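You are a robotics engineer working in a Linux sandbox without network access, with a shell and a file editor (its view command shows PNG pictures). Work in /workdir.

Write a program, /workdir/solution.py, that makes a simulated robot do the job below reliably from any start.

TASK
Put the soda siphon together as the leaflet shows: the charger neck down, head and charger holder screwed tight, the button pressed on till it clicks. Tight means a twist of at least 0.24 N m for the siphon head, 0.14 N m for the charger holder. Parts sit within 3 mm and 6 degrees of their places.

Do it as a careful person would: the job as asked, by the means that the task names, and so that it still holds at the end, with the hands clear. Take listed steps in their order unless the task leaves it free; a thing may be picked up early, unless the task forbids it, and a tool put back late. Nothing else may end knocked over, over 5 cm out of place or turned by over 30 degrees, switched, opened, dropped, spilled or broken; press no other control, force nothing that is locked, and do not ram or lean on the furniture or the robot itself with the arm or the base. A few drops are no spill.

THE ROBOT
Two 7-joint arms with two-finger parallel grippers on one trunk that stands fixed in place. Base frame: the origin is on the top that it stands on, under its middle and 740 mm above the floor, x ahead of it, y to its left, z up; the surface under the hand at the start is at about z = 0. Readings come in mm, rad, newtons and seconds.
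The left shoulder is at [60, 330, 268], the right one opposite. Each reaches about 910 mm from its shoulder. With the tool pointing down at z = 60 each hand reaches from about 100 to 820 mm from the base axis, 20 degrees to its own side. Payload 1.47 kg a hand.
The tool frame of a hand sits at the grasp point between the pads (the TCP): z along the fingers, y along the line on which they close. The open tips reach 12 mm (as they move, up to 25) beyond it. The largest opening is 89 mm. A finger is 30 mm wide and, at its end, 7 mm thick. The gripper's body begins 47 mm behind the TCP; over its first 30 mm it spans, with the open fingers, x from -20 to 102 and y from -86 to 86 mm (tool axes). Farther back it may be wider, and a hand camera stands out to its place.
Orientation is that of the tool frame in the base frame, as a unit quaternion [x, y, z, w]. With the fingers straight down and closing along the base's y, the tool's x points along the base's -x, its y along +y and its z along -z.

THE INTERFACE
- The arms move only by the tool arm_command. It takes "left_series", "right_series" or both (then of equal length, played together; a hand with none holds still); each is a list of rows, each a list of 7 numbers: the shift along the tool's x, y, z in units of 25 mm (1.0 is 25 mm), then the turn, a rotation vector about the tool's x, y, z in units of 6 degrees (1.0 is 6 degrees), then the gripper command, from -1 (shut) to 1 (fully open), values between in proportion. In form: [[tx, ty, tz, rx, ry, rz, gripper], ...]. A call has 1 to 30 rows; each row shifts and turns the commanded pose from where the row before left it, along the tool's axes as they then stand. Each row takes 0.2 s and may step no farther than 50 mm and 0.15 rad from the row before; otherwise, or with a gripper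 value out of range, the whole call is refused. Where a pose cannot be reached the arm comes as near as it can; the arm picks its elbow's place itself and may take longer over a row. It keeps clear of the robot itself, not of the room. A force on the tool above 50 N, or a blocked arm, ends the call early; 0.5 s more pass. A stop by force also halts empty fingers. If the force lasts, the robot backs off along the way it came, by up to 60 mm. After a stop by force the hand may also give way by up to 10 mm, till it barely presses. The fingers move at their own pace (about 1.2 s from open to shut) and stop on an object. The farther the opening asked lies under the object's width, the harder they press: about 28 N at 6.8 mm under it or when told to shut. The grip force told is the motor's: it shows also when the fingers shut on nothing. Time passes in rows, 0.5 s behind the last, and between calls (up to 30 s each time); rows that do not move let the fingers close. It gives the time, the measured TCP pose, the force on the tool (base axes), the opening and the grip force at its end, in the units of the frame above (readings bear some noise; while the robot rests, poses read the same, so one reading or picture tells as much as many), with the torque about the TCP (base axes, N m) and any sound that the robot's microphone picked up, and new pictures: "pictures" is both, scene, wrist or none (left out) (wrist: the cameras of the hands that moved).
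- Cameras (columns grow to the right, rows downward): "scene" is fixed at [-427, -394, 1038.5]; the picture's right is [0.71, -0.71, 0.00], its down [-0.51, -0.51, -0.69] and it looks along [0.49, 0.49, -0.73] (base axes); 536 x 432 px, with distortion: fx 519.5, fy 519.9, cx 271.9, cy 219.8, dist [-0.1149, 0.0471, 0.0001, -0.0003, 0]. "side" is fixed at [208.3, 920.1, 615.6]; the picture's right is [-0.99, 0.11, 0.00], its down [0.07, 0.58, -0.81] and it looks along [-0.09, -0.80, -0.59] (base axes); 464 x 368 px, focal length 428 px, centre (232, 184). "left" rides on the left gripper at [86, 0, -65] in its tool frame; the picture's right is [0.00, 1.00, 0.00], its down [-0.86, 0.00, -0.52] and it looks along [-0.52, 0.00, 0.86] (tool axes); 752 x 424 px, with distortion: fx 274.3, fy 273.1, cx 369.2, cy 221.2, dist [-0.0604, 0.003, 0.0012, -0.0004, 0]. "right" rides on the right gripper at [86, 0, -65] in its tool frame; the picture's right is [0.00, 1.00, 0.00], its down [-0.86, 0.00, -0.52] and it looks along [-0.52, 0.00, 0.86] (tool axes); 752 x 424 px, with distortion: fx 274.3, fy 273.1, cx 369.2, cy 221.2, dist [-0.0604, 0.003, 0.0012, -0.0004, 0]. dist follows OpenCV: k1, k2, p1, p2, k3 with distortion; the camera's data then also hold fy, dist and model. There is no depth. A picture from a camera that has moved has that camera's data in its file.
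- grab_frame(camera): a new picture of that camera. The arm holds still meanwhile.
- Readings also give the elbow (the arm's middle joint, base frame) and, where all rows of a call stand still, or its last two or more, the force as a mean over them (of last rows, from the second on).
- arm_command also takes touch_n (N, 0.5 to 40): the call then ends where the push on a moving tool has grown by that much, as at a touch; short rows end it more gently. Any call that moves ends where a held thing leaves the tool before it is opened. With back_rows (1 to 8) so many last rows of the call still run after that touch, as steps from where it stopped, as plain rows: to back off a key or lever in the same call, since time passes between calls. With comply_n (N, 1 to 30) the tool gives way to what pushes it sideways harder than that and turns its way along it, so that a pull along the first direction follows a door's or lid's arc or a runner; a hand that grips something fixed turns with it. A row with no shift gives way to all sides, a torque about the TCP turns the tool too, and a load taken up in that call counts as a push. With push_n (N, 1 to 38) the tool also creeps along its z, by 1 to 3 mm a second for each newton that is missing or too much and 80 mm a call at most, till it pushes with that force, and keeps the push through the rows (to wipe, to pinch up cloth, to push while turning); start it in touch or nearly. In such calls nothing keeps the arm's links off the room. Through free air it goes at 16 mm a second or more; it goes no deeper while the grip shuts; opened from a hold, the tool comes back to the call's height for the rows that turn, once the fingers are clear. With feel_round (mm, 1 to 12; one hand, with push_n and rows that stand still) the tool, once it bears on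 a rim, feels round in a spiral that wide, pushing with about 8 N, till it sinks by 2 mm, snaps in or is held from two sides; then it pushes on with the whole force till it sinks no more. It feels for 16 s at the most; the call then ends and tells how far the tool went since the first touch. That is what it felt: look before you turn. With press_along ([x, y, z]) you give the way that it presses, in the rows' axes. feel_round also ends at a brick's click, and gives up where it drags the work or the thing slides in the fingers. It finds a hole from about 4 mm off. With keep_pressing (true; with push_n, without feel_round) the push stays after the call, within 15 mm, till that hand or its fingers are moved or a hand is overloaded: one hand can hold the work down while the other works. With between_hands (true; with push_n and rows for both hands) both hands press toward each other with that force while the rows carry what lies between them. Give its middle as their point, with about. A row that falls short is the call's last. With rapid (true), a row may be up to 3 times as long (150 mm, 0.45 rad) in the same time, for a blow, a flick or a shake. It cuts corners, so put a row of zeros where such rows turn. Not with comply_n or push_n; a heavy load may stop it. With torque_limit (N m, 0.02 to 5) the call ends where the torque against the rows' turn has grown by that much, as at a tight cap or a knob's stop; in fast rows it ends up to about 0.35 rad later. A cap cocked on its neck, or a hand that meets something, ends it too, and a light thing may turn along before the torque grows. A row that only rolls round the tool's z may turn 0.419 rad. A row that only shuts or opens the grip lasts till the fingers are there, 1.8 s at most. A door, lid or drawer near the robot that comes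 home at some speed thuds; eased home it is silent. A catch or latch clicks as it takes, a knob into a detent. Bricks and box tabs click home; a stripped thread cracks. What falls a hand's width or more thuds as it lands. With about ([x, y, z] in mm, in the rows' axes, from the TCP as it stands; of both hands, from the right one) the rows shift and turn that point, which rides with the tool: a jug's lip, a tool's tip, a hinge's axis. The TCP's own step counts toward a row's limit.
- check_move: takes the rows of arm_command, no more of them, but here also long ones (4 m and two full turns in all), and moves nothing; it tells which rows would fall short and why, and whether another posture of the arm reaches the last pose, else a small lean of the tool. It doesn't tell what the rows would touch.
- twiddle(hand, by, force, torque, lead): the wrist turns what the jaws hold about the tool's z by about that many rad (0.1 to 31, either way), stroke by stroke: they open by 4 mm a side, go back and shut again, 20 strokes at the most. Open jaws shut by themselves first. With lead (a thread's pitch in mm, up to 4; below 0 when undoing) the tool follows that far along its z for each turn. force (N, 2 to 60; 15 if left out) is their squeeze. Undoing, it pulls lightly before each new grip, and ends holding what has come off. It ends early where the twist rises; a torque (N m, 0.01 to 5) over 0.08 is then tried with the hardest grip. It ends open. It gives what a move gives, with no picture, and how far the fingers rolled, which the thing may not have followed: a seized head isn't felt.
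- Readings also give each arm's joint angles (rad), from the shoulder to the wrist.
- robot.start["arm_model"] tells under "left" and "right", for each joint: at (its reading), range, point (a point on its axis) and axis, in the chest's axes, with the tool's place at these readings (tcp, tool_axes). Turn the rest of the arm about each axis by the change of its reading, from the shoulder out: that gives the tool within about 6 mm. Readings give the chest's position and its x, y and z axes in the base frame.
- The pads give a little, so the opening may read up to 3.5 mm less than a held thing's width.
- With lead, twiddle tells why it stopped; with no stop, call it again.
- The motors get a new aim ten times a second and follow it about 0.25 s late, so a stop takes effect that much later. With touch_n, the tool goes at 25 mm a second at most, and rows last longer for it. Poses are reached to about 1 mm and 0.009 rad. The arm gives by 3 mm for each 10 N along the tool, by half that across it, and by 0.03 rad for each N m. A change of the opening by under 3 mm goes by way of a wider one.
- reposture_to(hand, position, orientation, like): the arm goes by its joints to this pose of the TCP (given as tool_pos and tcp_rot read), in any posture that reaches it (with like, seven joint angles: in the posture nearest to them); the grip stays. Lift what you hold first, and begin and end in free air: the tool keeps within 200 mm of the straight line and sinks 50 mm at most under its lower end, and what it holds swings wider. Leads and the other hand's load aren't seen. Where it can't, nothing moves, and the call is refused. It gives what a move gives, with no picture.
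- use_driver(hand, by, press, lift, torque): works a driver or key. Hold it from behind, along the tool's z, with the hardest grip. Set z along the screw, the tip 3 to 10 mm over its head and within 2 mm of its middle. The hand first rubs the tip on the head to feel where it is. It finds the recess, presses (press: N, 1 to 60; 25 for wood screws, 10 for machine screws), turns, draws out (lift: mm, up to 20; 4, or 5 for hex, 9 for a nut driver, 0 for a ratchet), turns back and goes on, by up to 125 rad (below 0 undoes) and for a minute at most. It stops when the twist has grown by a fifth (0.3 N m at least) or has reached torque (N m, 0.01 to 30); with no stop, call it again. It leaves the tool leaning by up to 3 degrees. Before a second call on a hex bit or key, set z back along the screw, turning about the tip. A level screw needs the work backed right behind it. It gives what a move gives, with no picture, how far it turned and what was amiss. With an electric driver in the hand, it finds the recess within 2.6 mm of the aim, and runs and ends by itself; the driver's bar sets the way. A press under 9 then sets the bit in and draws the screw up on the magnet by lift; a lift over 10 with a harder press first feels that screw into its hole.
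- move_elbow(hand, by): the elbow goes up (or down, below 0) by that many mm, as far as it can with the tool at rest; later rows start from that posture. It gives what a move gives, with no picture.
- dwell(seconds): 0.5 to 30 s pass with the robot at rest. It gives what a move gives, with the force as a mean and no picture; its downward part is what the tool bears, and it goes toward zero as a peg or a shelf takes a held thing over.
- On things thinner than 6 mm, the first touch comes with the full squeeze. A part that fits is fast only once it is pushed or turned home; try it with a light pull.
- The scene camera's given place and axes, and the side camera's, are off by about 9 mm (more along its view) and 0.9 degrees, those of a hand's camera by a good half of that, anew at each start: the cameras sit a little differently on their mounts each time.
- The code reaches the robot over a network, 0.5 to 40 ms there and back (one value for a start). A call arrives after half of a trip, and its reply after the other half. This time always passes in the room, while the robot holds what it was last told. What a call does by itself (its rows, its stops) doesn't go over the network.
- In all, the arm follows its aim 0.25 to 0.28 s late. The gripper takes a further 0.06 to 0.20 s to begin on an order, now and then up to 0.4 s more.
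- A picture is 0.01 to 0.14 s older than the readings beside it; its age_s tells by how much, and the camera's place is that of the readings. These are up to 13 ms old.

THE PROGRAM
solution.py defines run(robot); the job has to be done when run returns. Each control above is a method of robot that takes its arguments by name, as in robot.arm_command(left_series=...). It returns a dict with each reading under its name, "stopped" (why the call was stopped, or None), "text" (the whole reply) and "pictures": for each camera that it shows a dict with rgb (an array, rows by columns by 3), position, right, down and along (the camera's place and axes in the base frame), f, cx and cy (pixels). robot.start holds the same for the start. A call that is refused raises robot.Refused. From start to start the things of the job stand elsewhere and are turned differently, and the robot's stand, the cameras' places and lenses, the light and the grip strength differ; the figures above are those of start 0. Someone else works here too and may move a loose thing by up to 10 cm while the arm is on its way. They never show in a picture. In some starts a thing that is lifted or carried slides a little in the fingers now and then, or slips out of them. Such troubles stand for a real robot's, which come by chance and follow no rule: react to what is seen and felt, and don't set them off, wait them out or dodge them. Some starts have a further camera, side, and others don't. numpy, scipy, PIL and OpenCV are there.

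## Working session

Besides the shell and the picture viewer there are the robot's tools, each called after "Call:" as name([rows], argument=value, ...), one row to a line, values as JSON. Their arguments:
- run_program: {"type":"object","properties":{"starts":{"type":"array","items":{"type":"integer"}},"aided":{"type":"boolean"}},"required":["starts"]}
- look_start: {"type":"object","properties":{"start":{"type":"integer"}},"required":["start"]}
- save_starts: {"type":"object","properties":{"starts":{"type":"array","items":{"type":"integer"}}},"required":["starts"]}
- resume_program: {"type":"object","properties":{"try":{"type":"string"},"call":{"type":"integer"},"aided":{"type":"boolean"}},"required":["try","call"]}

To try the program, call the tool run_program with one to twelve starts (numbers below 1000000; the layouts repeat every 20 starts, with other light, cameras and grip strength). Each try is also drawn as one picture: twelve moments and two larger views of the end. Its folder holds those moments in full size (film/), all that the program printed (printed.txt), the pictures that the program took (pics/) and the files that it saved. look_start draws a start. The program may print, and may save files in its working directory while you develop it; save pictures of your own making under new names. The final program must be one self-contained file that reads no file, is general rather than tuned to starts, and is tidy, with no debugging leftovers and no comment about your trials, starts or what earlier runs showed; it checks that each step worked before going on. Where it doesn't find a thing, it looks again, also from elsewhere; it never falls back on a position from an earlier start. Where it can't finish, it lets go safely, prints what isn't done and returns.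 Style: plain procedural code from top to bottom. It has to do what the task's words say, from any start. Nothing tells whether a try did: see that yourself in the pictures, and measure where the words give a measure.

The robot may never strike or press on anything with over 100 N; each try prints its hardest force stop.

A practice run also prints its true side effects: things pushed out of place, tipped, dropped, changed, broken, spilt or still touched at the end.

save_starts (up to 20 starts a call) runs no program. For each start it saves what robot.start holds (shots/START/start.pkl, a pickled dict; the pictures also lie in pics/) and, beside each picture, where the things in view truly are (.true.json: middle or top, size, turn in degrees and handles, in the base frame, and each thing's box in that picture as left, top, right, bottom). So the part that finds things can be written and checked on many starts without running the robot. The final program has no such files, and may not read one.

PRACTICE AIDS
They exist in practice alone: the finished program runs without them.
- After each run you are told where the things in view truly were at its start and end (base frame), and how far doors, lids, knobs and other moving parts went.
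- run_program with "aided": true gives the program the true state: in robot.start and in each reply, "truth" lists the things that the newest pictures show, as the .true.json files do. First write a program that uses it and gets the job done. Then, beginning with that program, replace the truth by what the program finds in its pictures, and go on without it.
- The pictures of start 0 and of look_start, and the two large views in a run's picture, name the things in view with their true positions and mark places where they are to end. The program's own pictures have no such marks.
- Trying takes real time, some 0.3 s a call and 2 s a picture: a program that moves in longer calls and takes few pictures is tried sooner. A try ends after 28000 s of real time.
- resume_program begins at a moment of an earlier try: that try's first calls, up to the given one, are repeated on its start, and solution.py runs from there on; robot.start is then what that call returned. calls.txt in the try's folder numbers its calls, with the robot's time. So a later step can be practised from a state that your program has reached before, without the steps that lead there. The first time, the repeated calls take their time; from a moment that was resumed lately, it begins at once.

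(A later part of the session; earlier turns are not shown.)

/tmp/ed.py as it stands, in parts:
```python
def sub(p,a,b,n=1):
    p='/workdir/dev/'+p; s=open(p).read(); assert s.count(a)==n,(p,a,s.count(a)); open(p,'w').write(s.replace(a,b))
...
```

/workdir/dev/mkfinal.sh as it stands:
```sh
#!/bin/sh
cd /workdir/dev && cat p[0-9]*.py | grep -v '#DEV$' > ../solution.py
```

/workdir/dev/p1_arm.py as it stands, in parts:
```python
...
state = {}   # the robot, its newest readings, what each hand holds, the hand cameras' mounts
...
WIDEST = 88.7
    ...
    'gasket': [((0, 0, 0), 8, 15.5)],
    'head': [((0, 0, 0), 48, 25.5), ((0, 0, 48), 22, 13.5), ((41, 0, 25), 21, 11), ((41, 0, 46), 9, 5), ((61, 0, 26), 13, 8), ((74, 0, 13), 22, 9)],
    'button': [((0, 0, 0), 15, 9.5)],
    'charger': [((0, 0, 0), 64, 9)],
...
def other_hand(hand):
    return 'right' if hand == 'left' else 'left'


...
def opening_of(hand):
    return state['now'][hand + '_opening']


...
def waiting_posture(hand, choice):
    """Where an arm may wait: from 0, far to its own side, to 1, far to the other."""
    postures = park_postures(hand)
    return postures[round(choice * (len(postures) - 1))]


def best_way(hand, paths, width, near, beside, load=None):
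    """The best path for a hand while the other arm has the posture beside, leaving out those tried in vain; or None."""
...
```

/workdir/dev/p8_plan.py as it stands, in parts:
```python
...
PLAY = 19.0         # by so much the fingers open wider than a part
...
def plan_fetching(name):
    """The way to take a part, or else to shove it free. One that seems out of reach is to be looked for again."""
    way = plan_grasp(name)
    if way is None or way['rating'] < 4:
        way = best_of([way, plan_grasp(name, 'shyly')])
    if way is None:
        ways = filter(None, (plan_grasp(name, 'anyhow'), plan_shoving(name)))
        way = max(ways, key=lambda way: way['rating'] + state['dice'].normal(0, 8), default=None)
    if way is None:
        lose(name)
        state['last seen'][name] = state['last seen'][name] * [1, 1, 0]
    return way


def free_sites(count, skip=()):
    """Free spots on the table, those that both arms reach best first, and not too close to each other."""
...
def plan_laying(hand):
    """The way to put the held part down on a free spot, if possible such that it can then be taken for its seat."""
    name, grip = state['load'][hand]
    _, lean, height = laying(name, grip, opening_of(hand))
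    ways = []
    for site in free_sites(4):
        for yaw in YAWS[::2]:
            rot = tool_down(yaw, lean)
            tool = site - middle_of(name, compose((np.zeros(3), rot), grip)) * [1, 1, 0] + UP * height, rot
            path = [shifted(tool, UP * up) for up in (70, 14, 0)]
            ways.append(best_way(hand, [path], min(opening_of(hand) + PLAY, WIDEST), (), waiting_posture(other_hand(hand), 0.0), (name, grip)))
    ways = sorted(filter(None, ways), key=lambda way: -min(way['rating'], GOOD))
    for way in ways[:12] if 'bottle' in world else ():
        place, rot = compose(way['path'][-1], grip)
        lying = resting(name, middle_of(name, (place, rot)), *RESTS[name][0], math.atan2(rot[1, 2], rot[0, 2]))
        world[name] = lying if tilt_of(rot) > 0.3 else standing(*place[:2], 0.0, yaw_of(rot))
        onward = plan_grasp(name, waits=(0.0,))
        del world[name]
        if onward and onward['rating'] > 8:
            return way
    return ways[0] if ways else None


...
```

```bash
cd /workdir; cat > /tmp/e2.py <<'E'
exec(open('/tmp/ed.py').read())
sub('p8_plan.py',"        state['last seen'][name] = state['last seen'][name] * [1, 1, 0]\n","        state['last seen'][name] *= [1, 1, 0]\n")
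sub('p8_plan.py',"""    ways = []
    for site in free_sites(4):""","""    width, beside, ways = min(opening_of(hand) + PLAY, WIDEST), waiting_posture(other_hand(hand), 0.0), []
    for site in free_sites(4):""")
sub('p8_plan.py',"best_way(hand, [path], min(opening_of(hand) + PLAY, WIDEST), (), waiting_posture(other_hand(hand), 0.0), (name, grip))","best_way(hand, [path], width, (), beside, (name, grip))")
sub('p1_arm.py',"""    'head': [((0, 0, 0), 48, 25.5), ((0, 0, 48), 22, 13.5), ((41, 0, 25), 21, 11), ((41, 0, 46), 9, 5), ((61, 0, 26), 13, 8), ((74, 0, 13), 22, 9)],""",
"""    'head': [((0, 0, 0), 48, 25.5), ((0, 0, 48), 22, 13.5), ((41, 0, 25), 21, 11), ((41, 0, 46), 9, 5),
             ((61, 0, 26), 13, 8), ((74, 0, 13), 22, 9)],""")
E
python /tmp/e2.py; sh dev/mkfinal.sh; python /tmp/undef.py solution.py; awk 'length>140{print FNR": "length}' solution.py; sed -n 76,200p dev/p2_camera.py; cat dev/p3_table.py dev/p4_shapes.py; timeout 500 python /tmp/t54.py 4 10
```

```text
unused: ['run']
    values = cv2.remap(image, grid, None, cv2.INTER_LINEAR, borderMode=cv2.BORDER_REPLICATE)
    return values.reshape(-1, *image.shape[2:])[:len(flat)].reshape(*pixels.shape[:-1], *image.shape[2:])


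def robot_depth(view, rays, fingers=True):
    """How far rays from a camera go till they meet the robot, with or without the fingers of the camera's own hand."""
    if 'balls' not in view:
        view['balls'] = [FIXED_BALLS]
        for hand in HANDS:
            centres, radii = robot_balls(hand, view['joints'][hand][None], hand_balls(view['openings'][hand]))
            view['balls'].append(np.column_stack([centres[0], radii])[:16 if hand == view['name'] else None])
    balls = np.vstack(view['balls'])
    if fingers and view['name'] in HANDS:
        own = hand_balls(view['openings'][view['name']])[8:]
        own = own[own[:, 2] > -65] + [0, 0, 0, 2.0 if view['name'] in state['mount'] else 6.0]
        balls = np.vstack([balls, np.column_stack([view['tool'][0] + own[:, :3] @ view['tool'][1].T, own[:, 3]])])
    offsets = (balls[:, :3] - camera_of(view)[0]).astype(np.float32)
    grazing = np.sqrt(np.maximum((offsets ** 2).sum(1) - balls[:, 3] ** 2, 1)).astype(np.float32)
    along = rays.astype(np.float32) @ offsets.T
    return np.where(along > grazing, along, np.float32(1e4)).min(-1)


def depth_map(view, solids=()):
    """How far each pixel sees before the robot, or one of these solids, is in the way."""
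    rows, columns = view['size']
    place, rot = camera_of(view)
    grid = np.mgrid[1:rows:4, 1:columns:4][::-1].transpose(1, 2, 0)
    rays = lens_rays(view, grid.reshape(-1, 2)) @ rot.T
    depth = np.min([robot_depth(view, rays)] + [cast_on(solid, place, rays)[0] for solid in solids], 0)
    return cv2.resize(depth.reshape(grid.shape[:2]).astype(np.float32), (columns, rows), interpolation=cv2.INTER_NEAREST)


# ---------------------------------------------------------------- finding how the hand cameras really sit

def features_of(view):
    if 'features' not in view:
        grey = cv2.cvtColor(view['rgb'], cv2.COLOR_RGB2GRAY)
        finder = cv2.SIFT_create(1500, contrastThreshold=0.02, enable_precise_upscale=True)
        spots, marks = finder.detectAndCompute(grey, (depth_map(view) > 2000).astype(np.uint8))
        if len(spots) < 2:
            view['features'] = np.zeros((0, 3)), None
        else:
            view['features'] = lens_rays(view, [spot.pt for spot in spots]), np.sqrt(marks / marks.sum(1, keepdims=True))
    return view['features']


def matched_rays(views):
    """Pairs of rays to the same spot: for each, the indices of both views and both rays."""
    pairs = []
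    for i, first in enumerate(views):
        for j, second in enumerate(views[:i]):
            (rays_a, marks_a), (rays_b, marks_b) = features_of(first), features_of(second)
            if marks_a is None or marks_b is None or np.linalg.norm(first['told'][0] - second['told'][0]) < 40:
                continue
            unlike = np.sqrt(np.maximum(2 - 2 * marks_a @ marks_b.T, 0))
            best, ranked = unlike.argmin(1), np.partition(unlike, 1, axis=1)
            good = (ranked[:, 0] < 0.8 * ranked[:, 1]) & (unlike.argmin(0)[best] == np.arange(len(best)))
            pairs += [[i, j, *rays_a[k], *rays_b[best[k]]] for k in np.flatnonzero(good)]
    return np.array(pairs).reshape(-1, 8)


def meet_rays(views, pairs):
    """Where paired rays come nearest, by how many pixels they miss, and whether they cross well."""
    cameras = [camera_of(view) for view in views]
    places, rots = np.array([c[0] for c in cameras]), np.array([c[1] for c in cameras])
    i, j = pairs[:, 0].astype(int), pairs[:, 1].astype(int)
    a, b = np.einsum('nij,nj->ni', rots[i], pairs[:, 2:5]), np.einsum('nij,nj->ni', rots[j], pairs[:, 5:8])
    base, normal = places[j] - places[i], np.cross(a, b)
    sine = np.linalg.norm(normal, axis=1) + 1e-9
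    far_a = (np.cross(base, b) * normal).sum(1) / sine ** 2
    far_b = (np.cross(base, a) * normal).sum(1) / sine ** 2
    miss = 274 * (base * normal).sum(1) / sine / np.hypot(far_a, far_b)
    sound = (np.minimum(far_a, far_b) > 60) & (np.maximum(far_a, far_b) < 2000) & (sine > 0.06)
    return (places[i] + a * far_a[:, None] + places[j] + b * far_b[:, None]) / 2, miss, sound


def calibrate(views):
    """Fit both hand cameras' mounts so that rays to the same spots meet. Returns those spots."""
    pairs = matched_rays(views)
    doubt = np.tile([6.0] * 3 + [0.012] * 3, 2)

    def misses(values, chosen):
        for hand, six in zip(HANDS, (values * doubt).reshape(2, 6)):
            state['mount'][hand] = six[:3], turn_by(six[3:])
        return np.concatenate([meet_rays(views, chosen)[1], 0.3 * values])

    values = np.zeros(12)
    for gate, scale in ((20, 4.0), (6, 1.0), (2, 0.4), (1.2, 0.3)):
        misses(values, pairs)
        _, miss, sound = meet_rays(views, pairs)
        chosen = pairs[sound & (np.abs(miss) < gate)]
        values = least_squares(misses, values, args=(chosen,), loss='cauchy', f_scale=scale).x
    misses(values, chosen)
    log('calibration', len(pairs), len(chosen), values * doubt * np.tile([1] * 3 + [57.3] * 3, 2))  #DEV
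    return meet_rays(views, chosen)[0]


# ---------------------------------------------------------------- the table and the wall behind it

def table_edgels(view):
    """Bits of edge where the table's yellow ends: their places on its level, outward directions and weights."""
    logs = cv2.GaussianBlur(np.log(view['rgb'].astype(np.float32) + 12), (0, 0), 1.5)
    yellow = logs @ np.array([0.5, 0.5, -1.0], np.float32)
    slope = np.stack([cv2.Scharr(yellow, -1, 1, 0), cv2.Scharr(yellow, -1, 0, 1)], -1) / 32
    ridge = cv2.Canny(*[(slope[..., i] * 20000).astype(np.int16) for i in (0, 1)], 100, 200, L2gradient=True) > 0
    pixels = np.argwhere(ridge & (depth_map(view) > 3000))[:, ::-1].astype(float)
    strength = np.linalg.norm(sample(slope, pixels), axis=1)
    inward = unit(sample(cv2.GaussianBlur(slope, (0, 0), 1.5), pixels))
    inside = sample(logs, pixels + 4 * inward)
    red, yellow = inside[:, 0] - inside[:, 1], inside[:, 1] - inside[:, 2]
    like = (inside.mean(1) > 4.2) & (red > -0.07) & (red < 0.22) & (yellow > 0.08) & (yellow < 0.55)
    places = on_level(view, pixels, 0.0)
    along = on_level(view, pixels + inward @ [[0, -1], [1, 0]], 0.0) - places
    weights = like * np.minimum(strength / 0.02, 1) * np.minimum(np.linalg.norm(along, axis=1), 5)
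    keep = (weights > 0) & (np.linalg.norm(places, axis=1) < 1350)
    return np.column_stack([places[:, :2], np.arctan2(along[:, 1], along[:, 0]) + math.pi / 2, weights])[keep]


def find_table(views):
    """Fit the table's rectangle to its edges in the pictures; the wall runs along the far edge."""
    edgels = np.vstack([table_edgels(view) for view in views])
    spots = np.column_stack([edgels[:, :2], 100 * np.cos(edgels[:, 2]), 100 * np.sin(edgels[:, 2])])
    crowds = np.array([edgels[near, 3].sum() for near in cKDTree(spots).query_ball_point(spots, 30)])
    edgels[:, 3] /= np.maximum(crowds / 40, 1)
    state['edgels'] = edgels  #DEV
    bins = np.arange(-1400.0, 1401, 5)
    best = -np.inf
    for yaw in np.radians(np.arange(-65, 65.1, 0.5)):
        score, centre = 0.0, np.zeros(3)
        for angle, size in zip((yaw, yaw + math.pi / 2), TABLE_SIZE):
            agree = np.cos(edgels[:, 2] - angle)
            out = edgels[:, :2] @ heading(angle)[:2] - np.sign(agree) * size / 2
            votes = np.histogram(out, bins, weights=edgels[:, 3] * np.exp((np.abs(agree) - 1) / 0.01))[0]
            votes = ndimage.gaussian_filter1d(votes, 2.0) - ndimage.gaussian_filter1d(votes, 12.0)
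            for stands_on_it in (shoulder('left'), shoulder('right'), 480 * heading(yaw)):
                votes[np.abs(bins[1:] - stands_on_it @ heading(angle)) > size / 2 - 20] = -np.inf
            score, centre = score + votes.max(), centre + heading(angle) * (bins[votes.argmax()] + 2.5)
        if score > best:
            best, state['table'] = score, (centre, turn_by(UP * yaw))
    state['table score'] = best  #DEV


# ---------------------------------------------------------------- what the things look like

PAINTS = {'table': (185, 175, 135), 'red': (200, 60, 45), 'dark red': (95, 28, 18), 'yellow': (225, 185, 45),
          'gold': (150, 105, 25), 'teal': (35, 110, 95), 'dark teal': (8, 35, 32), 'black': (40, 40, 42),
          'wood': (180, 120, 65), 'white': (225, 225, 222), 'cream': (190, 185, 165), 'grey': (175, 175, 175),
          'hole': (85, 82, 75), 'bore': (50, 32, 8), 'chrome': (140, 138, 125)}
PAINT_NAMES = list(PAINTS)


def turned(*outline, foot=(0, 0, 0), axis=UP):
    """A turned solid. Its outline lists radius, height and the paint up to the next corner."""
    corners = np.array([corner[:2] for corner in outline], float)
    for i in range(1, len(corners)):
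        if abs(corners[i, 1] - corners[i - 1, 1]) < 0.02:
            corners[i, 1] += 0.03
    axes = Rotation.align_vectors([axis], [UP])[0].as_matrix()
    return {'pose': (np.array(foot, float), axes), 'corners': corners,
            'paints': np.array([PAINT_NAMES.index(corner[2]) for corner in outline[:-1]])}


def rod(start, end, radius, paint):
    way = np.subtract(end, start, dtype=float)
    length = np.linalg.norm(way)
    return turned((0, 0, paint), (radius, 0, paint), (radius, length, paint), (0, length), foot=start, axis=way / length)


def block(middle, size, paint, axes=np.eye(3)):
    return {'pose': (np.array(middle, float), axes), 'half': np.array(size) / 2, 'paint': PAINT_NAMES.index(paint)}


SHAPES = {
    'bottle': [turned((0, 0, 'black'), (29, 0, 'black'), (29.8, 2, 'black'), (29.8, 11.5, 'teal'), (29.7, 102, 'teal'),
                      (29.4, 104.5, 'teal'), (28, 111, 'teal'), (25, 115, 'teal'), (20, 122, 'teal'), (17, 126, 'teal'),
                      (17.7, 136, 'teal'), (16.3, 140, 'teal'), (13.5, 140, 'dark teal'), (13.5, 20, 'dark teal'), (0, 20))],
    'level tube': [turned((6.2, 0, 'white'), (10.3, 0, 'cream'), (12, 2, 'cream'), (12, 32, 'cream'), (16.6, 32, 'cream'),
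                          (16.6, 41, 'white'), (8.7, 41, 'hole'), (8.7, 6, 'hole'), (6.2, 5, 'hole'), (6.2, 0))],
    'riser tube': [turned((2.3, 0, 'grey'), (4.3, 0, 'grey'), (4.3, 120, 'grey'), (13, 120, 'grey'), (13, 123, 'white'),
                          (6, 123, 'white'), (6, 135, 'white'), (5.2, 136, 'white'), (2.3, 136, 'black'), (2.3, 0))],
    'gasket': [turned((6.5, 1.4, 'red'), (15.9, 0.8, 'red'), (15.9, 7.2, 'red'), (6.5, 6.6, 'dark red'), (6.5, 1.4))],
    'head': [turned((0, 22, 'black'), (18, 22, 'black'), (18, -0.5, 'black'), (25.3, -0.5, 'black'), (25.3, 38.5, 'black'),
                    (23.8, 44.6, 'black'), (22.5, 46, 'black'), (13.2, 46, 'chrome'), (13.2, 63, 'chrome'), (12.2, 70, 'chrome'),
                    (10.5, 70, 'hole'), (10.5, 58, 'hole'), (4, 46, 'black'), (0, 46)),
             rod((41, 0, 26), (41, 0, 45.3), 10, 'black'), block((30, 0, 35), (20, 14.8, 14), 'black'),
             rod((41, 0, 45.3), (41, 0, 55), 3.5, 'chrome'),
             rod((49, 0, 33), (68, 0, 31), 3.6, 'chrome'), rod((67, 0, 32), (77.2, 0, 16), 3.6, 'chrome')],
    'button': [turned((0, 13, 'bore'), (3.7, 2.8, 'gold'), (5.5, 1, 'yellow'), (9.4, 1, 'yellow'), (9.4, 13.6, 'yellow'),
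                      (8.8, 14.4, 'yellow'), (0, 14.4))],
    'charger': [turned((0, 0, 'gold'), (3.9, 0, 'gold'), (3.9, 6, 'gold'), (5.2, 9.5, 'gold'), (8.7, 15, 'gold'), (8.7, 55.5, 'gold'),
                       (7.6, 59.6, 'gold'), (4.4, 63.3, 'gold'), (0, 64.3))],
    'holder': [turned((0, 66, 'hole'), (13.5, 66, 'hole'), (13.5, 0, 'chrome'), (18, 0, 'chrome'), (18.2, 36.6, 'black'),
                      (18.2, 59.6, 'chrome'), (18, 65, 'chrome'), (16.1, 69.6, 'chrome'), (12.4, 72, 'chrome'), (0, 72))],
    'rack': [block((0, 0, 20), RACK_SIZE, 'wood'), rod((0, 0, 40), (0, 0, 75), 7.5, 'chrome')],
    'leaflet': [block((0, -20.5, 134), (420, 299, 2), 'white', turn_by([LEAFLET_SLOPE, 0, 0]))],
}
HEIGHT = {name: max(foot[2] + height for foot, height, _ in bulk) for name, bulk in BULK.items()} | {'leaflet': LEAFLET_SIZE[2]}
SPAN = {name: height / 2 + 15 for name, height in HEIGHT.items()} | {'bottle': 190, 'head': 85, 'rack': 120, 'leaflet': 270}


def solids_of(name, pose):
    return [dict(solid, pose=compose(place, solid['pose'])) for piece, place in pieces_of(name, pose) for solid in SHAPES[piece]]


def points_on(solid):
    """Points all over a turned solid, about 1.2 mm apart."""
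    corners = solid['corners']
    rings = np.vstack([np.linspace(a, b, 1 + int(np.linalg.norm(b - a) / 1.2), endpoint=False) for a, b in zip(corners, corners[1:])])
    points = [radius * heading(angle) + UP * height for radius, height in rings
              for angle in np.linspace(0, 2 * math.pi, 2 + int(5.2 * radius))[1:]]
    return solid['pose'][0] + points @ solid['pose'][1].T


def skin_of(name, pose):
    if name + ' skin' not in state:
        state[name + ' skin'] = np.vstack([points_on(solid) for solid in SHAPES[name] if 'corners' in solid])
    return pose[0] + state[name + ' skin'] @ pose[1].T


def hand_solids(view, but):
    """The fingers of a camera's own hand, and what they hold unless it is the thing named."""
    width = view['openings'][view['name']]
    pads = [block((0, side * (width / 2 + 6), tip_reach(width) - 28), (30, 12, 56), 'black') for side in (-1, 1)]
    held = solids_of(*view['held']) if view['held'] and view['held'][0] != but else []
    return [dict(solid, pose=compose(view['tool'], solid['pose'])) for solid in pads + held]


def cast_on(solid, origin, rays):
    """How far rays go till they meet a solid, and the paint and the normal there."""
    place, rot = solid['pose']
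    start, ways = (origin - place) @ rot, rays @ rot
    if 'half' in solid:
        ways = np.where(np.abs(ways) < 1e-9, 1e-9, ways)
        enter, leave = [(side * np.sign(ways) * solid['half'] - start) / ways for side in (-1, 1)]
        far = np.where((enter.max(1) < leave.min(1)) & (enter.max(1) > 0), enter.max(1), np.inf)
        return far, np.full(len(rays), solid['paint']), -np.sign(ways) * np.eye(3)[enter.argmax(1)] @ rot.T
    (radii, heights), (widening, rise) = solid['corners'][:-1].T, np.diff(solid['corners'], axis=0).T
    at_start, growth = radii + (start[2] - heights) * widening / rise, ways[:, 2:] * widening / rise
    a = (ways[:, :2] ** 2).sum(1, keepdims=True) - growth ** 2
    b = (ways[:, :2] @ start[:2])[:, None] - at_start * growth
    square = b * b - a * (start[:2] @ start[:2] - at_start ** 2)
    fars = (-b - np.sign(rise) * np.sqrt(np.maximum(square, 0))) / np.where(a == 0, 1e-12, a)
    share = (start[2] + fars * ways[:, 2:] - heights) / rise
    fars[(square < 0) | (share < 0) | (share > 1) | (fars < 0)] = np.inf
    piece, far = fars.argmin(1), fars.min(1)
    outward = unit((start + np.minimum(far, 1e4)[:, None] * ways) * [1, 1, 0] + 1e-9)
    return far, solid['paints'][piece], unit(outward * rise[piece, None] - UP * widening[piece, None]) @ rot.T


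def cast(solids, origin, rays):
    """What rays meet first: one of the solids, or the table."""
    hits = [(-origin[2] / np.minimum(rays[:, 2], -1e-3), np.zeros(len(rays), int), np.tile(UP, (len(rays), 1)))]
    hits += [cast_on(solid, origin, rays) for solid in solids]
    first = np.argmin([hit[0] for hit in hits], 0), np.arange(len(rays))
    return [np.array(values)[first] for values in zip(*hits)]


def edges_of(solid, origin, spacing):
    """Spots where a solid may show an edge to a camera, and the edge's direction at each."""
    place, rot = solid['pose']
    spots, directions, lines = [], [], []
    if 'half' in solid:
        for along, a, b in np.ndindex(3, 2, 2):
            lines.append([np.roll([end, 2 * a - 1, 2 * b - 1], along) * solid['half'] for end in (-1, 1)])
    else:
        eye, corners = (origin - place) @ rot, solid['corners']
        for radius, height in corners[corners[:, 0] > 0]:
            count = max(int(2 * math.pi * radius / spacing), 10)
            angles = (np.arange(count) + 0.5) * 2 * math.pi / count + math.atan2(eye[1], eye[0])
            ring = np.column_stack([np.cos(angles), np.sin(angles), np.zeros(count)])
            spots.append(radius * ring + UP * height)
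            directions.append(np.cross(UP, ring))
        for (r0, z0), (r1, z1) in zip(corners, corners[1:]):
            cosine = (r0 + (eye[2] - z0) * (r1 - r0) / (z1 - z0)) / (math.hypot(*eye[:2]) + 1e-9)
            for side in (-1, 1) if z1 > z0 and abs(cosine) < 1 else ():
                out = heading(math.atan2(eye[1], eye[0]) + side * math.acos(cosine))
                lines.append([r0 * out + UP * z0, r1 * out + UP * z1])
    for start, end in lines:
        count = round(np.linalg.norm(np.cross(end - start, unit(start - (origin - place) @ rot))) / spacing)
        spots.append(start + np.outer((np.arange(count) + 0.5) / max(count, 1), end - start))
        directions.append(np.tile(unit(end - start), (count, 1)))
    return np.vstack(spots) @ rot.T + place, np.vstack(directions) @ rot.T
== layout 4 site None 6s
   level tube l r15 lean -0.50 1/1.8/0s 2/1.4/1s 1s
   riser tube l r35 lean -0.00 1/2.4/0s 1/2.1/0s 1s
   gasket r r26 lean 0.50 1/2.3/0s 1/2.1/0s 1/1.4/0s 2s
   head r r36 lean -0.00 screw l r27 hold 2/1.3/0s 2/1.5/0s 1/2.5/0s 1/2.3/0s 2/2.6/1s 3s
   button l r36 lean -0.00 2/2.6/1s 1/1.4/0s 1/1.5/0s 1s
   charger l r20 lean 0.25 1/2.4/0s 2/2.6/1s 2s
   holder l r36 lean -0.00 screw l r27 hold 1/1.3/0s 1/1.4/0s 1/1.9/0s 2/3.0/1s 2s
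== layout 10 site [347.6   -9.47   0.  ] 10s
   bottle l r36 lean -0.00 1/2.7/0s 2/0.8/0s 1s
   level tube l r36 lean -0.00 2/0.4/0s 2/0.5/0s 1s
   riser tube r r35 lean -0.00 1/2.0/0s 1/2.8/0s 2/0.9/0s 1s
   gasket l r27 lean 0.25 1/2.0/0s 2/3.0/1s 1/1.0/0s 1s
   head l r36 lean -0.00 screw r r26 hold 1/1.3/0s 1/1.4/0s 1/2.0/0s 1/2.5/0s 5/5.1/7s 8s
   button l r32 lean 0.25 NONE 0s 5/5.3/3s 1/2.3/0s 2/2.8/1s 1/1.5/0s 4s
   charger r r18 lean 0.25 1/2.0/0s 2/3.4/1s 2/1.3/0s 2s
   holder r r22 lean 0.50 screw r r26 hold 1/2.4/0s 1/2.7/0s 1/1.3/0s 5/5.3/2s 3s
```

Call:
run_program(starts=[56,57,58,59,60,61,62,63,64,65])

```text
start 56: the program ran to its end; ended at 832 s after 510 calls; force stops 0; side effects: none; picture: runs/040_start56/film.png
truly, at the start (base frame, mm): siphon bottle middle [254.0, -195.0, 70.0], turned -139.0 degrees; level tube middle [178.0, 162.0, 21.0], turned 145.0 degrees; riser tube middle [226.0, 390.0, 74.0], turned -52.0 degrees; gasket ring middle [66.0, -99.0, 4.0], turned -109.0 degrees; gas charger middle [144.0, 108.0, 32.0], turned -70.0 degrees; siphon head middle [196.0, -407.0, 35.0], turned 29.0 degrees; push button middle [233.0, -117.0, 8.0], turned -48.0 degrees; charger holder middle [169.0, -183.0, 36.0], turned -102.0 degrees; soda siphon leaflet middle [540.0, -30.0, 133.0], turned -78.0 degrees
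truly, at the end (base frame, mm): siphon bottle middle [262.0, -199.0, 70.0], turned -50.0 degrees; level tube middle [262.0, -199.0, 129.0], turned 176.0 degrees; riser tube middle [262.0, -198.0, 97.0], turned 40.0 degrees; gas charger middle [262.0, -199.0, 206.0], turned -124.0 degrees; siphon head middle [235.0, -206.0, 163.0], turned -166.0 degrees; push button middle [222.0, -209.0, 182.0], turned -175.0 degrees; charger holder middle [262.0, -199.0, 210.0], turned 40.0 degrees
The level tube sits on its seat.
The riser tube sits on its seat.
The gasket sits on its seat.
The head sits on its seat.
The head is screwed on with 0.38 N m.
The button sits on its seat.
Trouble: the charger does not go in.
The charger sits on its seat.
The holder sits on its seat.
The holder is screwed on with 0.22 N m.
The button sits on its seat.
The siphon is assembled.

start 57: the program ran to its end; ended at 775 s after 448 calls; force stops 0; side effects: none; picture: runs/040_start57/film.png
truly, at the start (base frame, mm): siphon bottle middle [157.0, 64.0, 70.0], turned 125.0 degrees; level tube middle [188.0, 151.0, 21.0], turned -48.0 degrees; riser tube middle [334.0, 353.0, 74.0], turned -78.0 degrees; gasket ring middle [212.0, -239.0, 4.0], turned -77.0 degrees; gas charger middle [210.0, 249.0, 32.0], turned 96.0 degrees; siphon head middle [335.0, -378.0, 35.0], turned -85.0 degrees; push button middle [107.0, -160.0, 8.0], turned 29.0 degrees; charger holder middle [13.0, -246.0, 36.0], turned 61.0 degrees; tube holder middle [334.0, 353.0, 38.0], turned -78.0 degrees; soda siphon leaflet middle [502.0, -14.0, 133.0], turned -100.0 degrees
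truly, at the end (base frame, mm): siphon bottle middle [153.0, 58.0, 70.0], turned 53.0 degrees; level tube middle [153.0, 59.0, 129.0], turned -40.0 degrees; riser tube middle [154.0, 59.0, 97.0], turned 30.0 degrees; gasket ring middle [153.0, 59.0, 156.0], turned 110.0 degrees; gas charger middle [152.0, 58.0, 206.0], turned 15.0 degrees; siphon head middle [130.0, 43.0, 163.0], turned -147.0 degrees; push button middle [119.0, 36.0, 182.0], turned 68.0 degrees; charger holder middle [153.0, 58.0, 210.0], turned -138.0 degrees
The level tube sits on its seat.
The riser tube sits on its seat.
The gasket sits on its seat.
The head sits on its seat.
The head is screwed on with 0.37 N m.
The button sits on its seat.
The charger sits on its seat.
The holder sits on its seat.
The holder is screwed on with 0.22 N m.
The button sits on its seat.
The siphon is assembled.

start 58: the program ran to its end; ended at 724 s after 428 calls; force stops 0; side effects: none; picture: runs/040_start58/film.png
truly, at the start (base frame, mm): siphon bottle middle [334.0, -496.0, 70.0], turned -6.0 degrees; level tube middle [101.0, -68.0, 21.0], turned -27.0 degrees; riser tube middle [91.0, -174.0, 74.0], turned -42.0 degrees; gasket ring middle [161.0, -371.0, 4.0], turned 43.0 degrees; gas charger middle [202.0, -12.0, 32.0], turned 143.0 degrees; siphon head middle [394.0, -205.0, 35.0], turned 128.0 degrees; push button middle [257.0, -129.0, 8.0], turned -58.0 degrees; charger holder middle [448.0, -432.0, 36.0], turned -64.0 degrees; soda siphon leaflet middle [550.0, -42.0, 133.0], turned -39.0 degrees
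truly, at the end (base frame, mm): siphon bottle middle [342.0, -508.0, 70.0], turned 95.0 degrees; level tube middle [342.0, -508.0, 129.0], turned -127.0 degrees; riser tube middle [343.0, -508.0, 97.0], turned -83.0 degrees; gas charger middle [342.0, -508.0, 206.0], turned -33.0 degrees; siphon head middle [357.0, -531.0, 163.0], turned -56.0 degrees; push button middle [365.0, -543.0, 182.0], turned -62.0 degrees; charger holder middle [342.0, -508.0, 210.0], turned -105.0 degrees
The level tube sits on its seat.
The riser tube sits on its seat.
The gasket sits on its seat.
The head sits on its seat.
The head is screwed on with 0.39 N m.
The button sits on its seat.
The charger sits on its seat.
The holder sits on its seat.
The holder is screwed on with 0.24 N m.
The button sits on its seat.
The siphon is assembled.

start 59: the program ran to its end; ended at 931 s after 539 calls; force stops 0; side effects: none; picture: runs/040_start59/film.png
truly, at the start (base frame, mm): siphon bottle middle [103.0, 232.0, 70.0], turned -156.0 degrees; level tube middle [241.0, 501.0, 21.0], turned 93.0 degrees; riser tube middle [455.0, 434.0, 74.0], turned -136.0 degrees; gasket ring middle [175.0, 151.0, 4.0], turned -96.0 degrees; gas charger middle [493.0, 276.0, 32.0], turned 136.0 degrees; siphon head middle [160.0, -36.0, 35.0], turned 25.0 degrees; push button middle [295.0, 280.0, 8.0], turned 30.0 degrees; charger holder middle [-135.0, 71.0, 36.0], turned 82.0 degrees; tube holder middle [455.0, 434.0, 38.0], turned -136.0 degrees
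truly, at the end (base frame, mm): siphon bottle middle [323.0, 156.0, 70.0], turned -177.0 degrees; level tube middle [322.0, 155.0, 129.0], turned -45.0 degrees; gasket ring middle [322.0, 156.0, 156.0], turned -135.0 degrees; gas charger middle [322.0, 155.0, 206.0], turned 77.0 degrees; siphon head middle [295.0, 155.0, 163.0], turned -179.0 degrees; push button middle [282.0, 155.0, 182.0], turned -145.0 degrees; charger holder middle [323.0, 156.0, 210.0], turned 109.0 degrees
Trouble: the fingers missed the level tube.
Trouble: the level tube is not where it was.
The level tube sits on its seat.
The riser tube sits on its seat.
The gasket sits on its seat.
The head sits on its seat.
The head is screwed on with 0.39 N m.
The button sits on its seat.
The charger sits on its seat.
The holder sits on its seat.
Trouble: the holder is not on its seat.
While drawing back, the right hand fell short.
The holder sits on its seat.
The holder is screwed on with 0.24 N m.
The button sits on its seat.
The siphon is assembled.

start 60: the program ran to its end; ended at 813 s after 459 calls; force stops 0; side effects: none; picture: runs/040_start60/film.png
truly, at the start (base frame, mm): siphon bottle middle [349.0, 228.0, 70.0], turned -102.0 degrees; level tube middle [99.0, 508.0, 21.0], turned 43.0 degrees; riser tube middle [205.0, 430.0, 74.0], turned -88.0 degrees; gasket ring middle [154.0, -135.0, 4.0], turned 97.0 degrees; gas charger middle [225.0, 93.0, 32.0], turned 134.0 degrees; siphon head middle [124.0, 40.0, 35.0], turned -14.0 degrees; push button middle [242.0, 266.0, 8.0], turned -56.0 degrees; charger holder middle [221.0, -6.0, 36.0], turned -15.0 degrees; soda siphon leaflet middle [513.0, 91.0, 133.0], turned -94.0 degrees; tube holder middle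 [205.0, 430.0, 38.0], turned -88.0 degrees
truly, at the end (base frame, mm): siphon bottle middle [366.0, 224.0, 70.0], turned -39.0 degrees; level tube middle [366.0, 224.0, 129.0], turned -16.0 degrees; gasket ring middle [365.0, 224.0, 156.0], turned 66.0 degrees; gas charger middle [365.0, 224.0, 206.0], turned -115.0 degrees; siphon head middle [369.0, 251.0, 163.0], turned 83.0 degrees; push button middle [370.0, 265.0, 182.0], turned -26.0 degrees; charger holder middle [366.0, 224.0, 210.0], turned 41.0 degrees; tube holder middle [205.0, 430.0, 38.0], turned -88.0 degrees
Trouble: the fingers missed the level tube.
Trouble: the level tube is not where it was.
The level tube sits on its seat.
The riser tube sits on its seat.
The gasket sits on its seat.
The head sits on its seat.
The head is screwed on with 0.41 N m.
The button sits on its seat.
The charger sits on its seat.
The holder sits on its seat.
The holder is screwed on with 0.24 N m.
The button sits on its seat.
The siphon is assembled.

start 61: the program ran to its end; ended at 824 s after 487 calls; force stops 0; side effects: none; picture: runs/040_start61/film.png
truly, at the start (base frame, mm): siphon bottle middle [222.0, -381.0, 70.0], turned -95.0 degrees; level tube middle [179.0, 280.0, 21.0], turned -108.0 degrees; riser tube middle [114.0, 131.0, 74.0], turned -85.0 degrees; gasket ring middle [177.0, -507.0, 4.0], turned 84.0 degrees; gas charger middle [252.0, 239.0, 32.0], turned 33.0 degrees; siphon head middle [383.0, -376.0, 35.0], turned 27.0 degrees; push button middle [164.0, -142.0, 8.0], turned 124.0 degrees; charger holder middle [224.0, -190.0, 36.0], turned -172.0 degrees; soda siphon leaflet middle [519.0, -11.0, 133.0], turned -88.0 degrees
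truly, at the end (base frame, mm): siphon bottle middle [230.0, -383.0, 70.0], turned -167.0 degrees; level tube middle [230.0, -383.0, 129.0], turned 177.0 degrees; riser tube middle [229.0, -382.0, 97.0], turned 40.0 degrees; gas charger middle [230.0, -383.0, 206.0], turned 116.0 degrees; siphon head middle [242.0, -407.0, 163.0], turned -64.0 degrees; push button middle [248.0, -419.0, 182.0], turned 159.0 degrees; charger holder middle [230.0, -383.0, 210.0], turned -97.0 degrees
The level tube sits on its seat.
The riser tube sits on its seat.
The gasket sits on its seat.
The head sits on its seat.
The head is screwed on with 0.30 N m.
The button sits on its seat.
Trouble: the charger left the fingers.
The charger sits on its seat.
The holder sits on its seat.
The holder is screwed on with 0.25 N m.
The button sits on its seat.
The siphon is assembled.

start 62: the program ran to its end; ended at 944 s after 582 calls; force stops 0; side effects: none; picture: runs/040_start62/film.png
truly, at the start (base frame, mm): siphon bottle middle [228.0, 177.0, 70.0], turned -151.0 degrees; level tube middle [172.0, 333.0, 21.0], turned -21.0 degrees; riser tube middle [374.0, 468.0, 74.0], turned -155.0 degrees; gasket ring middle [91.0, 88.0, 4.0], turned 73.0 degrees; gas charger middle [444.0, 305.0, 32.0], turned -38.0 degrees; siphon head middle [-111.0, -77.0, 35.0], turned -78.0 degrees; push button middle [135.0, 219.0, 8.0], turned 85.0 degrees; charger holder middle [-121.0, 245.0, 36.0], turned 143.0 degrees; soda siphon leaflet middle [467.0, 40.0, 133.0], turned -147.0 degrees; tube holder middle [374.0, 468.0, 38.0], turned -155.0 degrees
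truly, at the end (base frame, mm): siphon bottle middle [236.0, 207.0, 70.0], turned -83.0 degrees; level tube middle [236.0, 206.0, 129.0], turned 3.0 degrees; riser tube middle [236.0, 206.0, 97.0], turned -109.0 degrees; gas charger middle [236.0, 207.0, 206.0], turned -67.0 degrees; siphon head middle [259.0, 220.0, 163.0], turned 30.0 degrees; push button middle [271.0, 227.0, 182.0], turned 97.0 degrees; charger holder middle [236.0, 207.0, 210.0], turned -121.0 degrees; tube holder middle [374.0, 468.0, 38.0], turned -155.0 degrees
The level tube sits on its seat.
The riser tube sits on its seat.
The gasket sits on its seat.
The head sits on its seat.
Trouble: the arms found no way there.
Trouble: the right hand fell short.
The head is screwed on with 0.39 N m.
The button sits on its seat.
The charger sits on its seat.
The holder sits on its seat.
The holder is screwed on with 0.24 N m.
The button sits on its seat.
The siphon is assembled.

start 63: the program ran to its end; ended at 944 s after 551 calls; force stops 0; side effects: none; picture: runs/040_start63/film.png
truly, at the start (base frame, mm): siphon bottle middle [283.0, -324.0, 70.0], turned -170.0 degrees; level tube middle [147.0, -112.0, 21.0], turned 42.0 degrees; riser tube middle [187.0, 161.0, 74.0], turned -92.0 degrees; gasket ring middle [233.0, -230.0, 4.0], turned 110.0 degrees; gas charger middle [11.0, 122.0, 32.0], turned -91.0 degrees; siphon head middle [178.0, -361.0, 35.0], turned -75.0 degrees; push button middle [264.0, -126.0, 8.0], turned 26.0 degrees; charger holder middle [95.0, -513.0, 36.0], turned -93.0 degrees; soda siphon leaflet middle [518.0, -237.0, 133.0], turned -69.0 degrees; tube holder middle [187.0, 161.0, 38.0], turned -92.0 degrees
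truly, at the end (base frame, mm): siphon bottle middle [352.0, 101.0, 70.0], turned -19.0 degrees; level tube middle [351.0, 101.0, 129.0], turned 117.0 degrees; riser tube middle [352.0, 101.0, 97.0], turned -179.0 degrees; gasket ring middle [352.0, 101.0, 156.0], turned -17.0 degrees; gas charger middle [351.0, 102.0, 206.0], turned 84.0 degrees; siphon head middle [333.0, 121.0, 163.0], turned 134.0 degrees; push button middle [323.0, 131.0, 182.0], turned 163.0 degrees; charger holder middle [352.0, 101.0, 210.0], turned 104.0 degrees
The level tube sits on its seat.
The riser tube sits on its seat.
Trouble: the fingers missed the gasket.
Trouble: the gasket is not where it was.
The gasket sits on its seat.
The head sits on its seat.
The head is screwed on with 0.39 N m.
Trouble: the button left the fingers.
Trouble: the button does not lie as it seemed to.
The button sits on its seat.
The charger sits on its seat.
Trouble: the holder left the fingers.
The holder sits on its seat.
The holder is screwed on with 0.22 N m.
The button sits on its seat.
The siphon is assembled.

start 64: the program ran to its end; ended at 825 s after 496 calls; force stops 0; side effects: none; picture: runs/040_start64/film.png
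truly, at the start (base frame, mm): siphon bottle middle [157.0, 119.0, 70.0], turned 24.0 degrees; level tube middle [192.0, 319.0, 21.0], turned -85.0 degrees; riser tube middle [315.0, 558.0, 74.0], turned -72.0 degrees; gasket ring middle [189.0, -246.0, 4.0], turned -137.0 degrees; gas charger middle [86.0, 523.0, 32.0], turned 153.0 degrees; siphon head middle [275.0, 332.0, 35.0], turned 82.0 degrees; push button middle [360.0, 108.0, 8.0], turned -136.0 degrees; charger holder middle [335.0, -120.0, 36.0], turned 110.0 degrees; soda siphon leaflet middle [561.0, 197.0, 133.0], turned -109.0 degrees; tube holder middle [315.0, 558.0, 38.0], turned -72.0 degrees
truly, at the end (base frame, mm): siphon bottle middle [166.0, 112.0, 70.0], turned -118.0 degrees; level tube middle [167.0, 113.0, 129.0], turned 114.0 degrees; riser tube middle [166.0, 113.0, 97.0], turned -132.0 degrees; gasket ring middle [166.0, 113.0, 156.0], turned -81.0 degrees; gas charger middle [167.0, 113.0, 206.0], turned -8.0 degrees; siphon head middle [146.0, 131.0, 163.0], turned 138.0 degrees; push button middle [136.0, 140.0, 182.0], turned 146.0 degrees; charger holder middle [166.0, 112.0, 210.0], turned 173.0 degrees; tube holder middle [315.0, 558.0, 38.0], turned -72.0 degrees
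The level tube sits on its seat.
The riser tube sits on its seat.
Trouble: the gasket does not go in.
The gasket sits on its seat.
The head sits on its seat.
The head is screwed on with 0.38 N m.
Trouble: the fingers missed the button.
Trouble: the button is not where it was.
The button sits on its seat.
The charger sits on its seat.
The holder sits on its seat.
The holder is screwed on with 0.23 N m.
The button sits on its seat.
The siphon is assembled.

start 65: the program ran to its end; ended at 785 s after 455 calls; force stops 0; side effects: none; picture: runs/040_start65/film.png
truly, at the start (base frame, mm): siphon bottle middle [287.0, -189.0, 70.0], turned -56.0 degrees; level tube middle [248.0, -106.0, 21.0], turned -43.0 degrees; riser tube middle [174.0, 153.0, 74.0], turned -118.0 degrees; gasket ring middle [307.0, -485.0, 4.0], turned -83.0 degrees; gas charger middle [118.0, -116.0, 32.0], turned 2.0 degrees; siphon head middle [203.0, -440.0, 35.0], turned 33.0 degrees; push button middle [193.0, -254.0, 8.0], turned 3.0 degrees; charger holder middle [177.0, -314.0, 36.0], turned -52.0 degrees; soda siphon leaflet middle [536.0, -245.0, 133.0], turned -100.0 degrees; tube holder middle [174.0, 153.0, 38.0], turned -118.0 degrees
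truly, at the end (base frame, mm): siphon bottle middle [291.0, -196.0, 70.0], turned -37.0 degrees; level tube middle [292.0, -196.0, 129.0], turned 135.0 degrees; riser tube middle [292.0, -196.0, 97.0], turned -79.0 degrees; gasket ring middle [292.0, -195.0, 156.0], turned -65.0 degrees; gas charger middle [292.0, -196.0, 206.0], turned 173.0 degrees; siphon head middle [273.0, -176.0, 163.0], turned 133.0 degrees; push button middle [263.0, -166.0, 182.0], turned -7.0 degrees; charger holder middle [291.0, -196.0, 210.0], turned -39.0 degrees
The level tube sits on its seat.
The riser tube sits on its seat.
The gasket sits on its seat.
The head sits on its seat.
The head is screwed on with 0.39 N m.
The button sits on its seat.
The charger sits on its seat.
The holder sits on its seat.
The holder is screwed on with 0.23 N m.
The button sits on its seat.
The siphon is assembled.
```

```bash
cd /workdir; sh -c 'cat dev/p[0-9]*.py | grep -v "#DEV$" | cmp - solution.py' && echo "solution.py is the clean build"; cmp solution.py runs/040_start56/solution.py && echo same as run; ls runs/040_start56 runs/040_start56/film; tail -5 runs/040_start56/printed.txt; python -c "
from PIL import Image
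print(Image.open('runs/040_start56/film.png').size)
import glob
for f in sorted(glob.glob('runs/040_start56/film/*')): print(f, Image.open(f).size if f.endswith('png') else '')"
```

```text
solution.py is the clean build
same as run
runs/040_start56:
calls.txt
film
film.png
pics
printed.txt
solution.py

runs/040_start56/film:
00_0s.png
01_23s.png
02_59s.png
03_111s.png
04_157s.png
05_197s.png
06_281s.png
07_351s.png
08_483s.png
09_597s.png
10_773s.png
11_832s.png
The charger sits on its seat.
The holder sits on its seat.
The holder is screwed on with 0.22 N m.
The button sits on its seat.
The siphon is assembled.
(1280, 1000)
runs/040_start56/film/00_0s.png (640, 400)
runs/040_start56/film/01_23s.png (640, 400)
runs/040_start56/film/02_59s.png (640, 400)
runs/040_start56/film/03_111s.png (640, 400)
runs/040_start56/film/04_157s.png (640, 400)
runs/040_start56/film/05_197s.png (640, 400)
runs/040_start56/film/06_281s.png (640, 400)
runs/040_start56/film/07_351s.png (640, 400)
runs/040_start56/film/08_483s.png (640, 400)
runs/040_start56/film/09_597s.png (640, 400)
runs/040_start56/film/10_773s.png (640, 400)
runs/040_start56/film/11_832s.png (640, 400)
```

View /workdir/runs/040_start59/film.png

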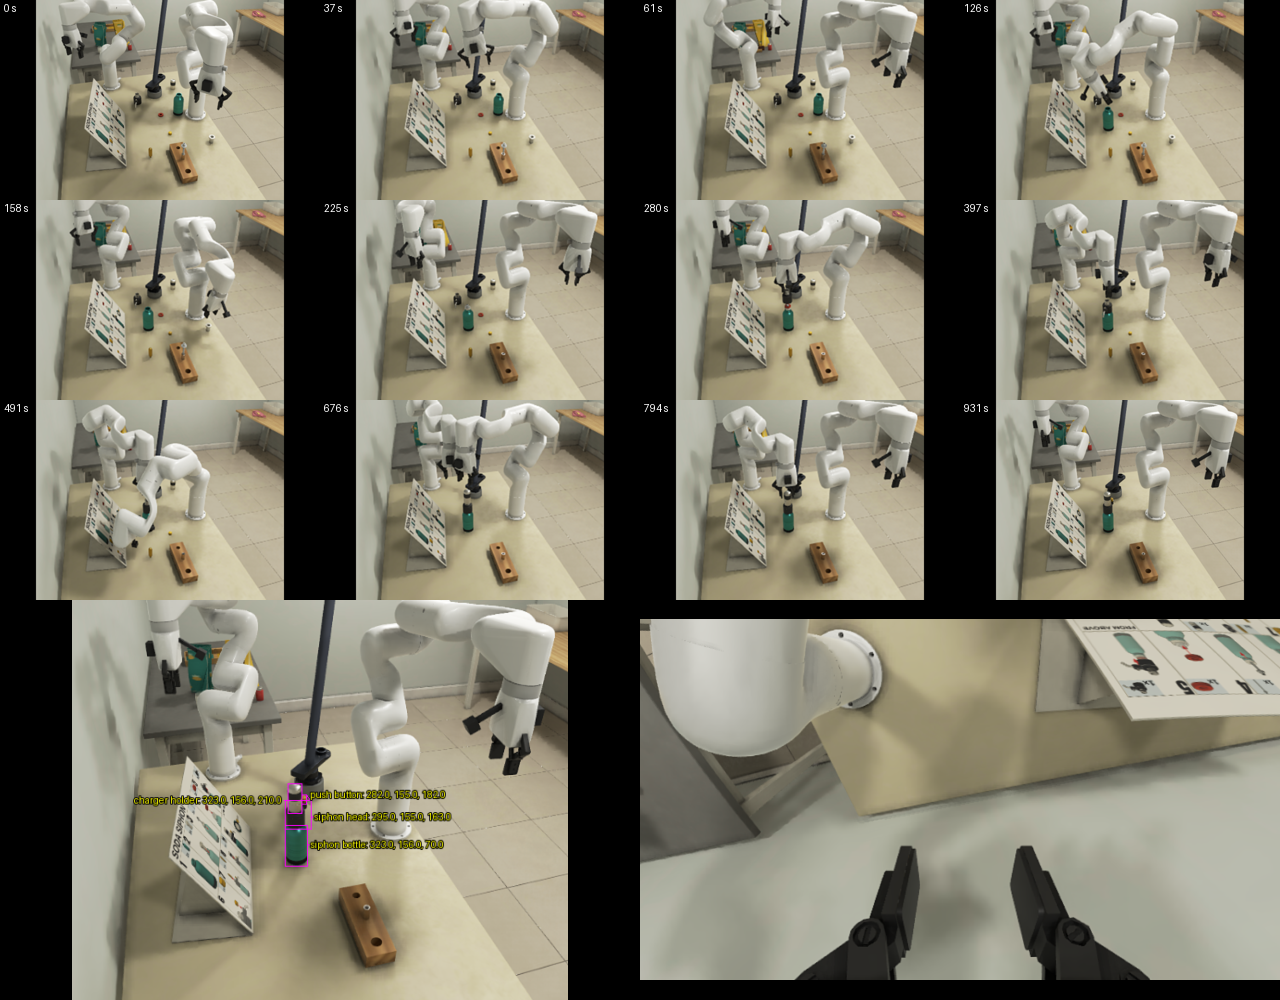

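```bash
cd /workdir; python -c "
import cv2,glob,numpy as np
ims=[]
for s in range(56,66):
    im=cv2.imread(sorted(glob.glob(f'runs/040_start{s}/film/*.png'))[-1])[:, 70:570].copy()
    cv2.putText(im,str(s),(5,25),0,0.9,(0,0,255),2); ims.append(im)
ims+= [np.zeros_like(ims[0])]*2
cv2.imwrite('v/a.png',np.vstack([np.hstack(ims[i:i+3]) for i in (0,3)]))
cv2.imwrite('v/b.png',np.vstack([np.hstack(ims[i:i+2]) for i in (6,8)]))
"; head -3 runs/040_start61/calls.txt | cut -c1-250; grep -n "push_n" runs/040_start61/calls.txt | cut -c1-200 | sed -n 1,70p
```

```text
1 3.4 s reposture_to
2 5.8 s reposture_to
3 7.2 s reposture_to
```

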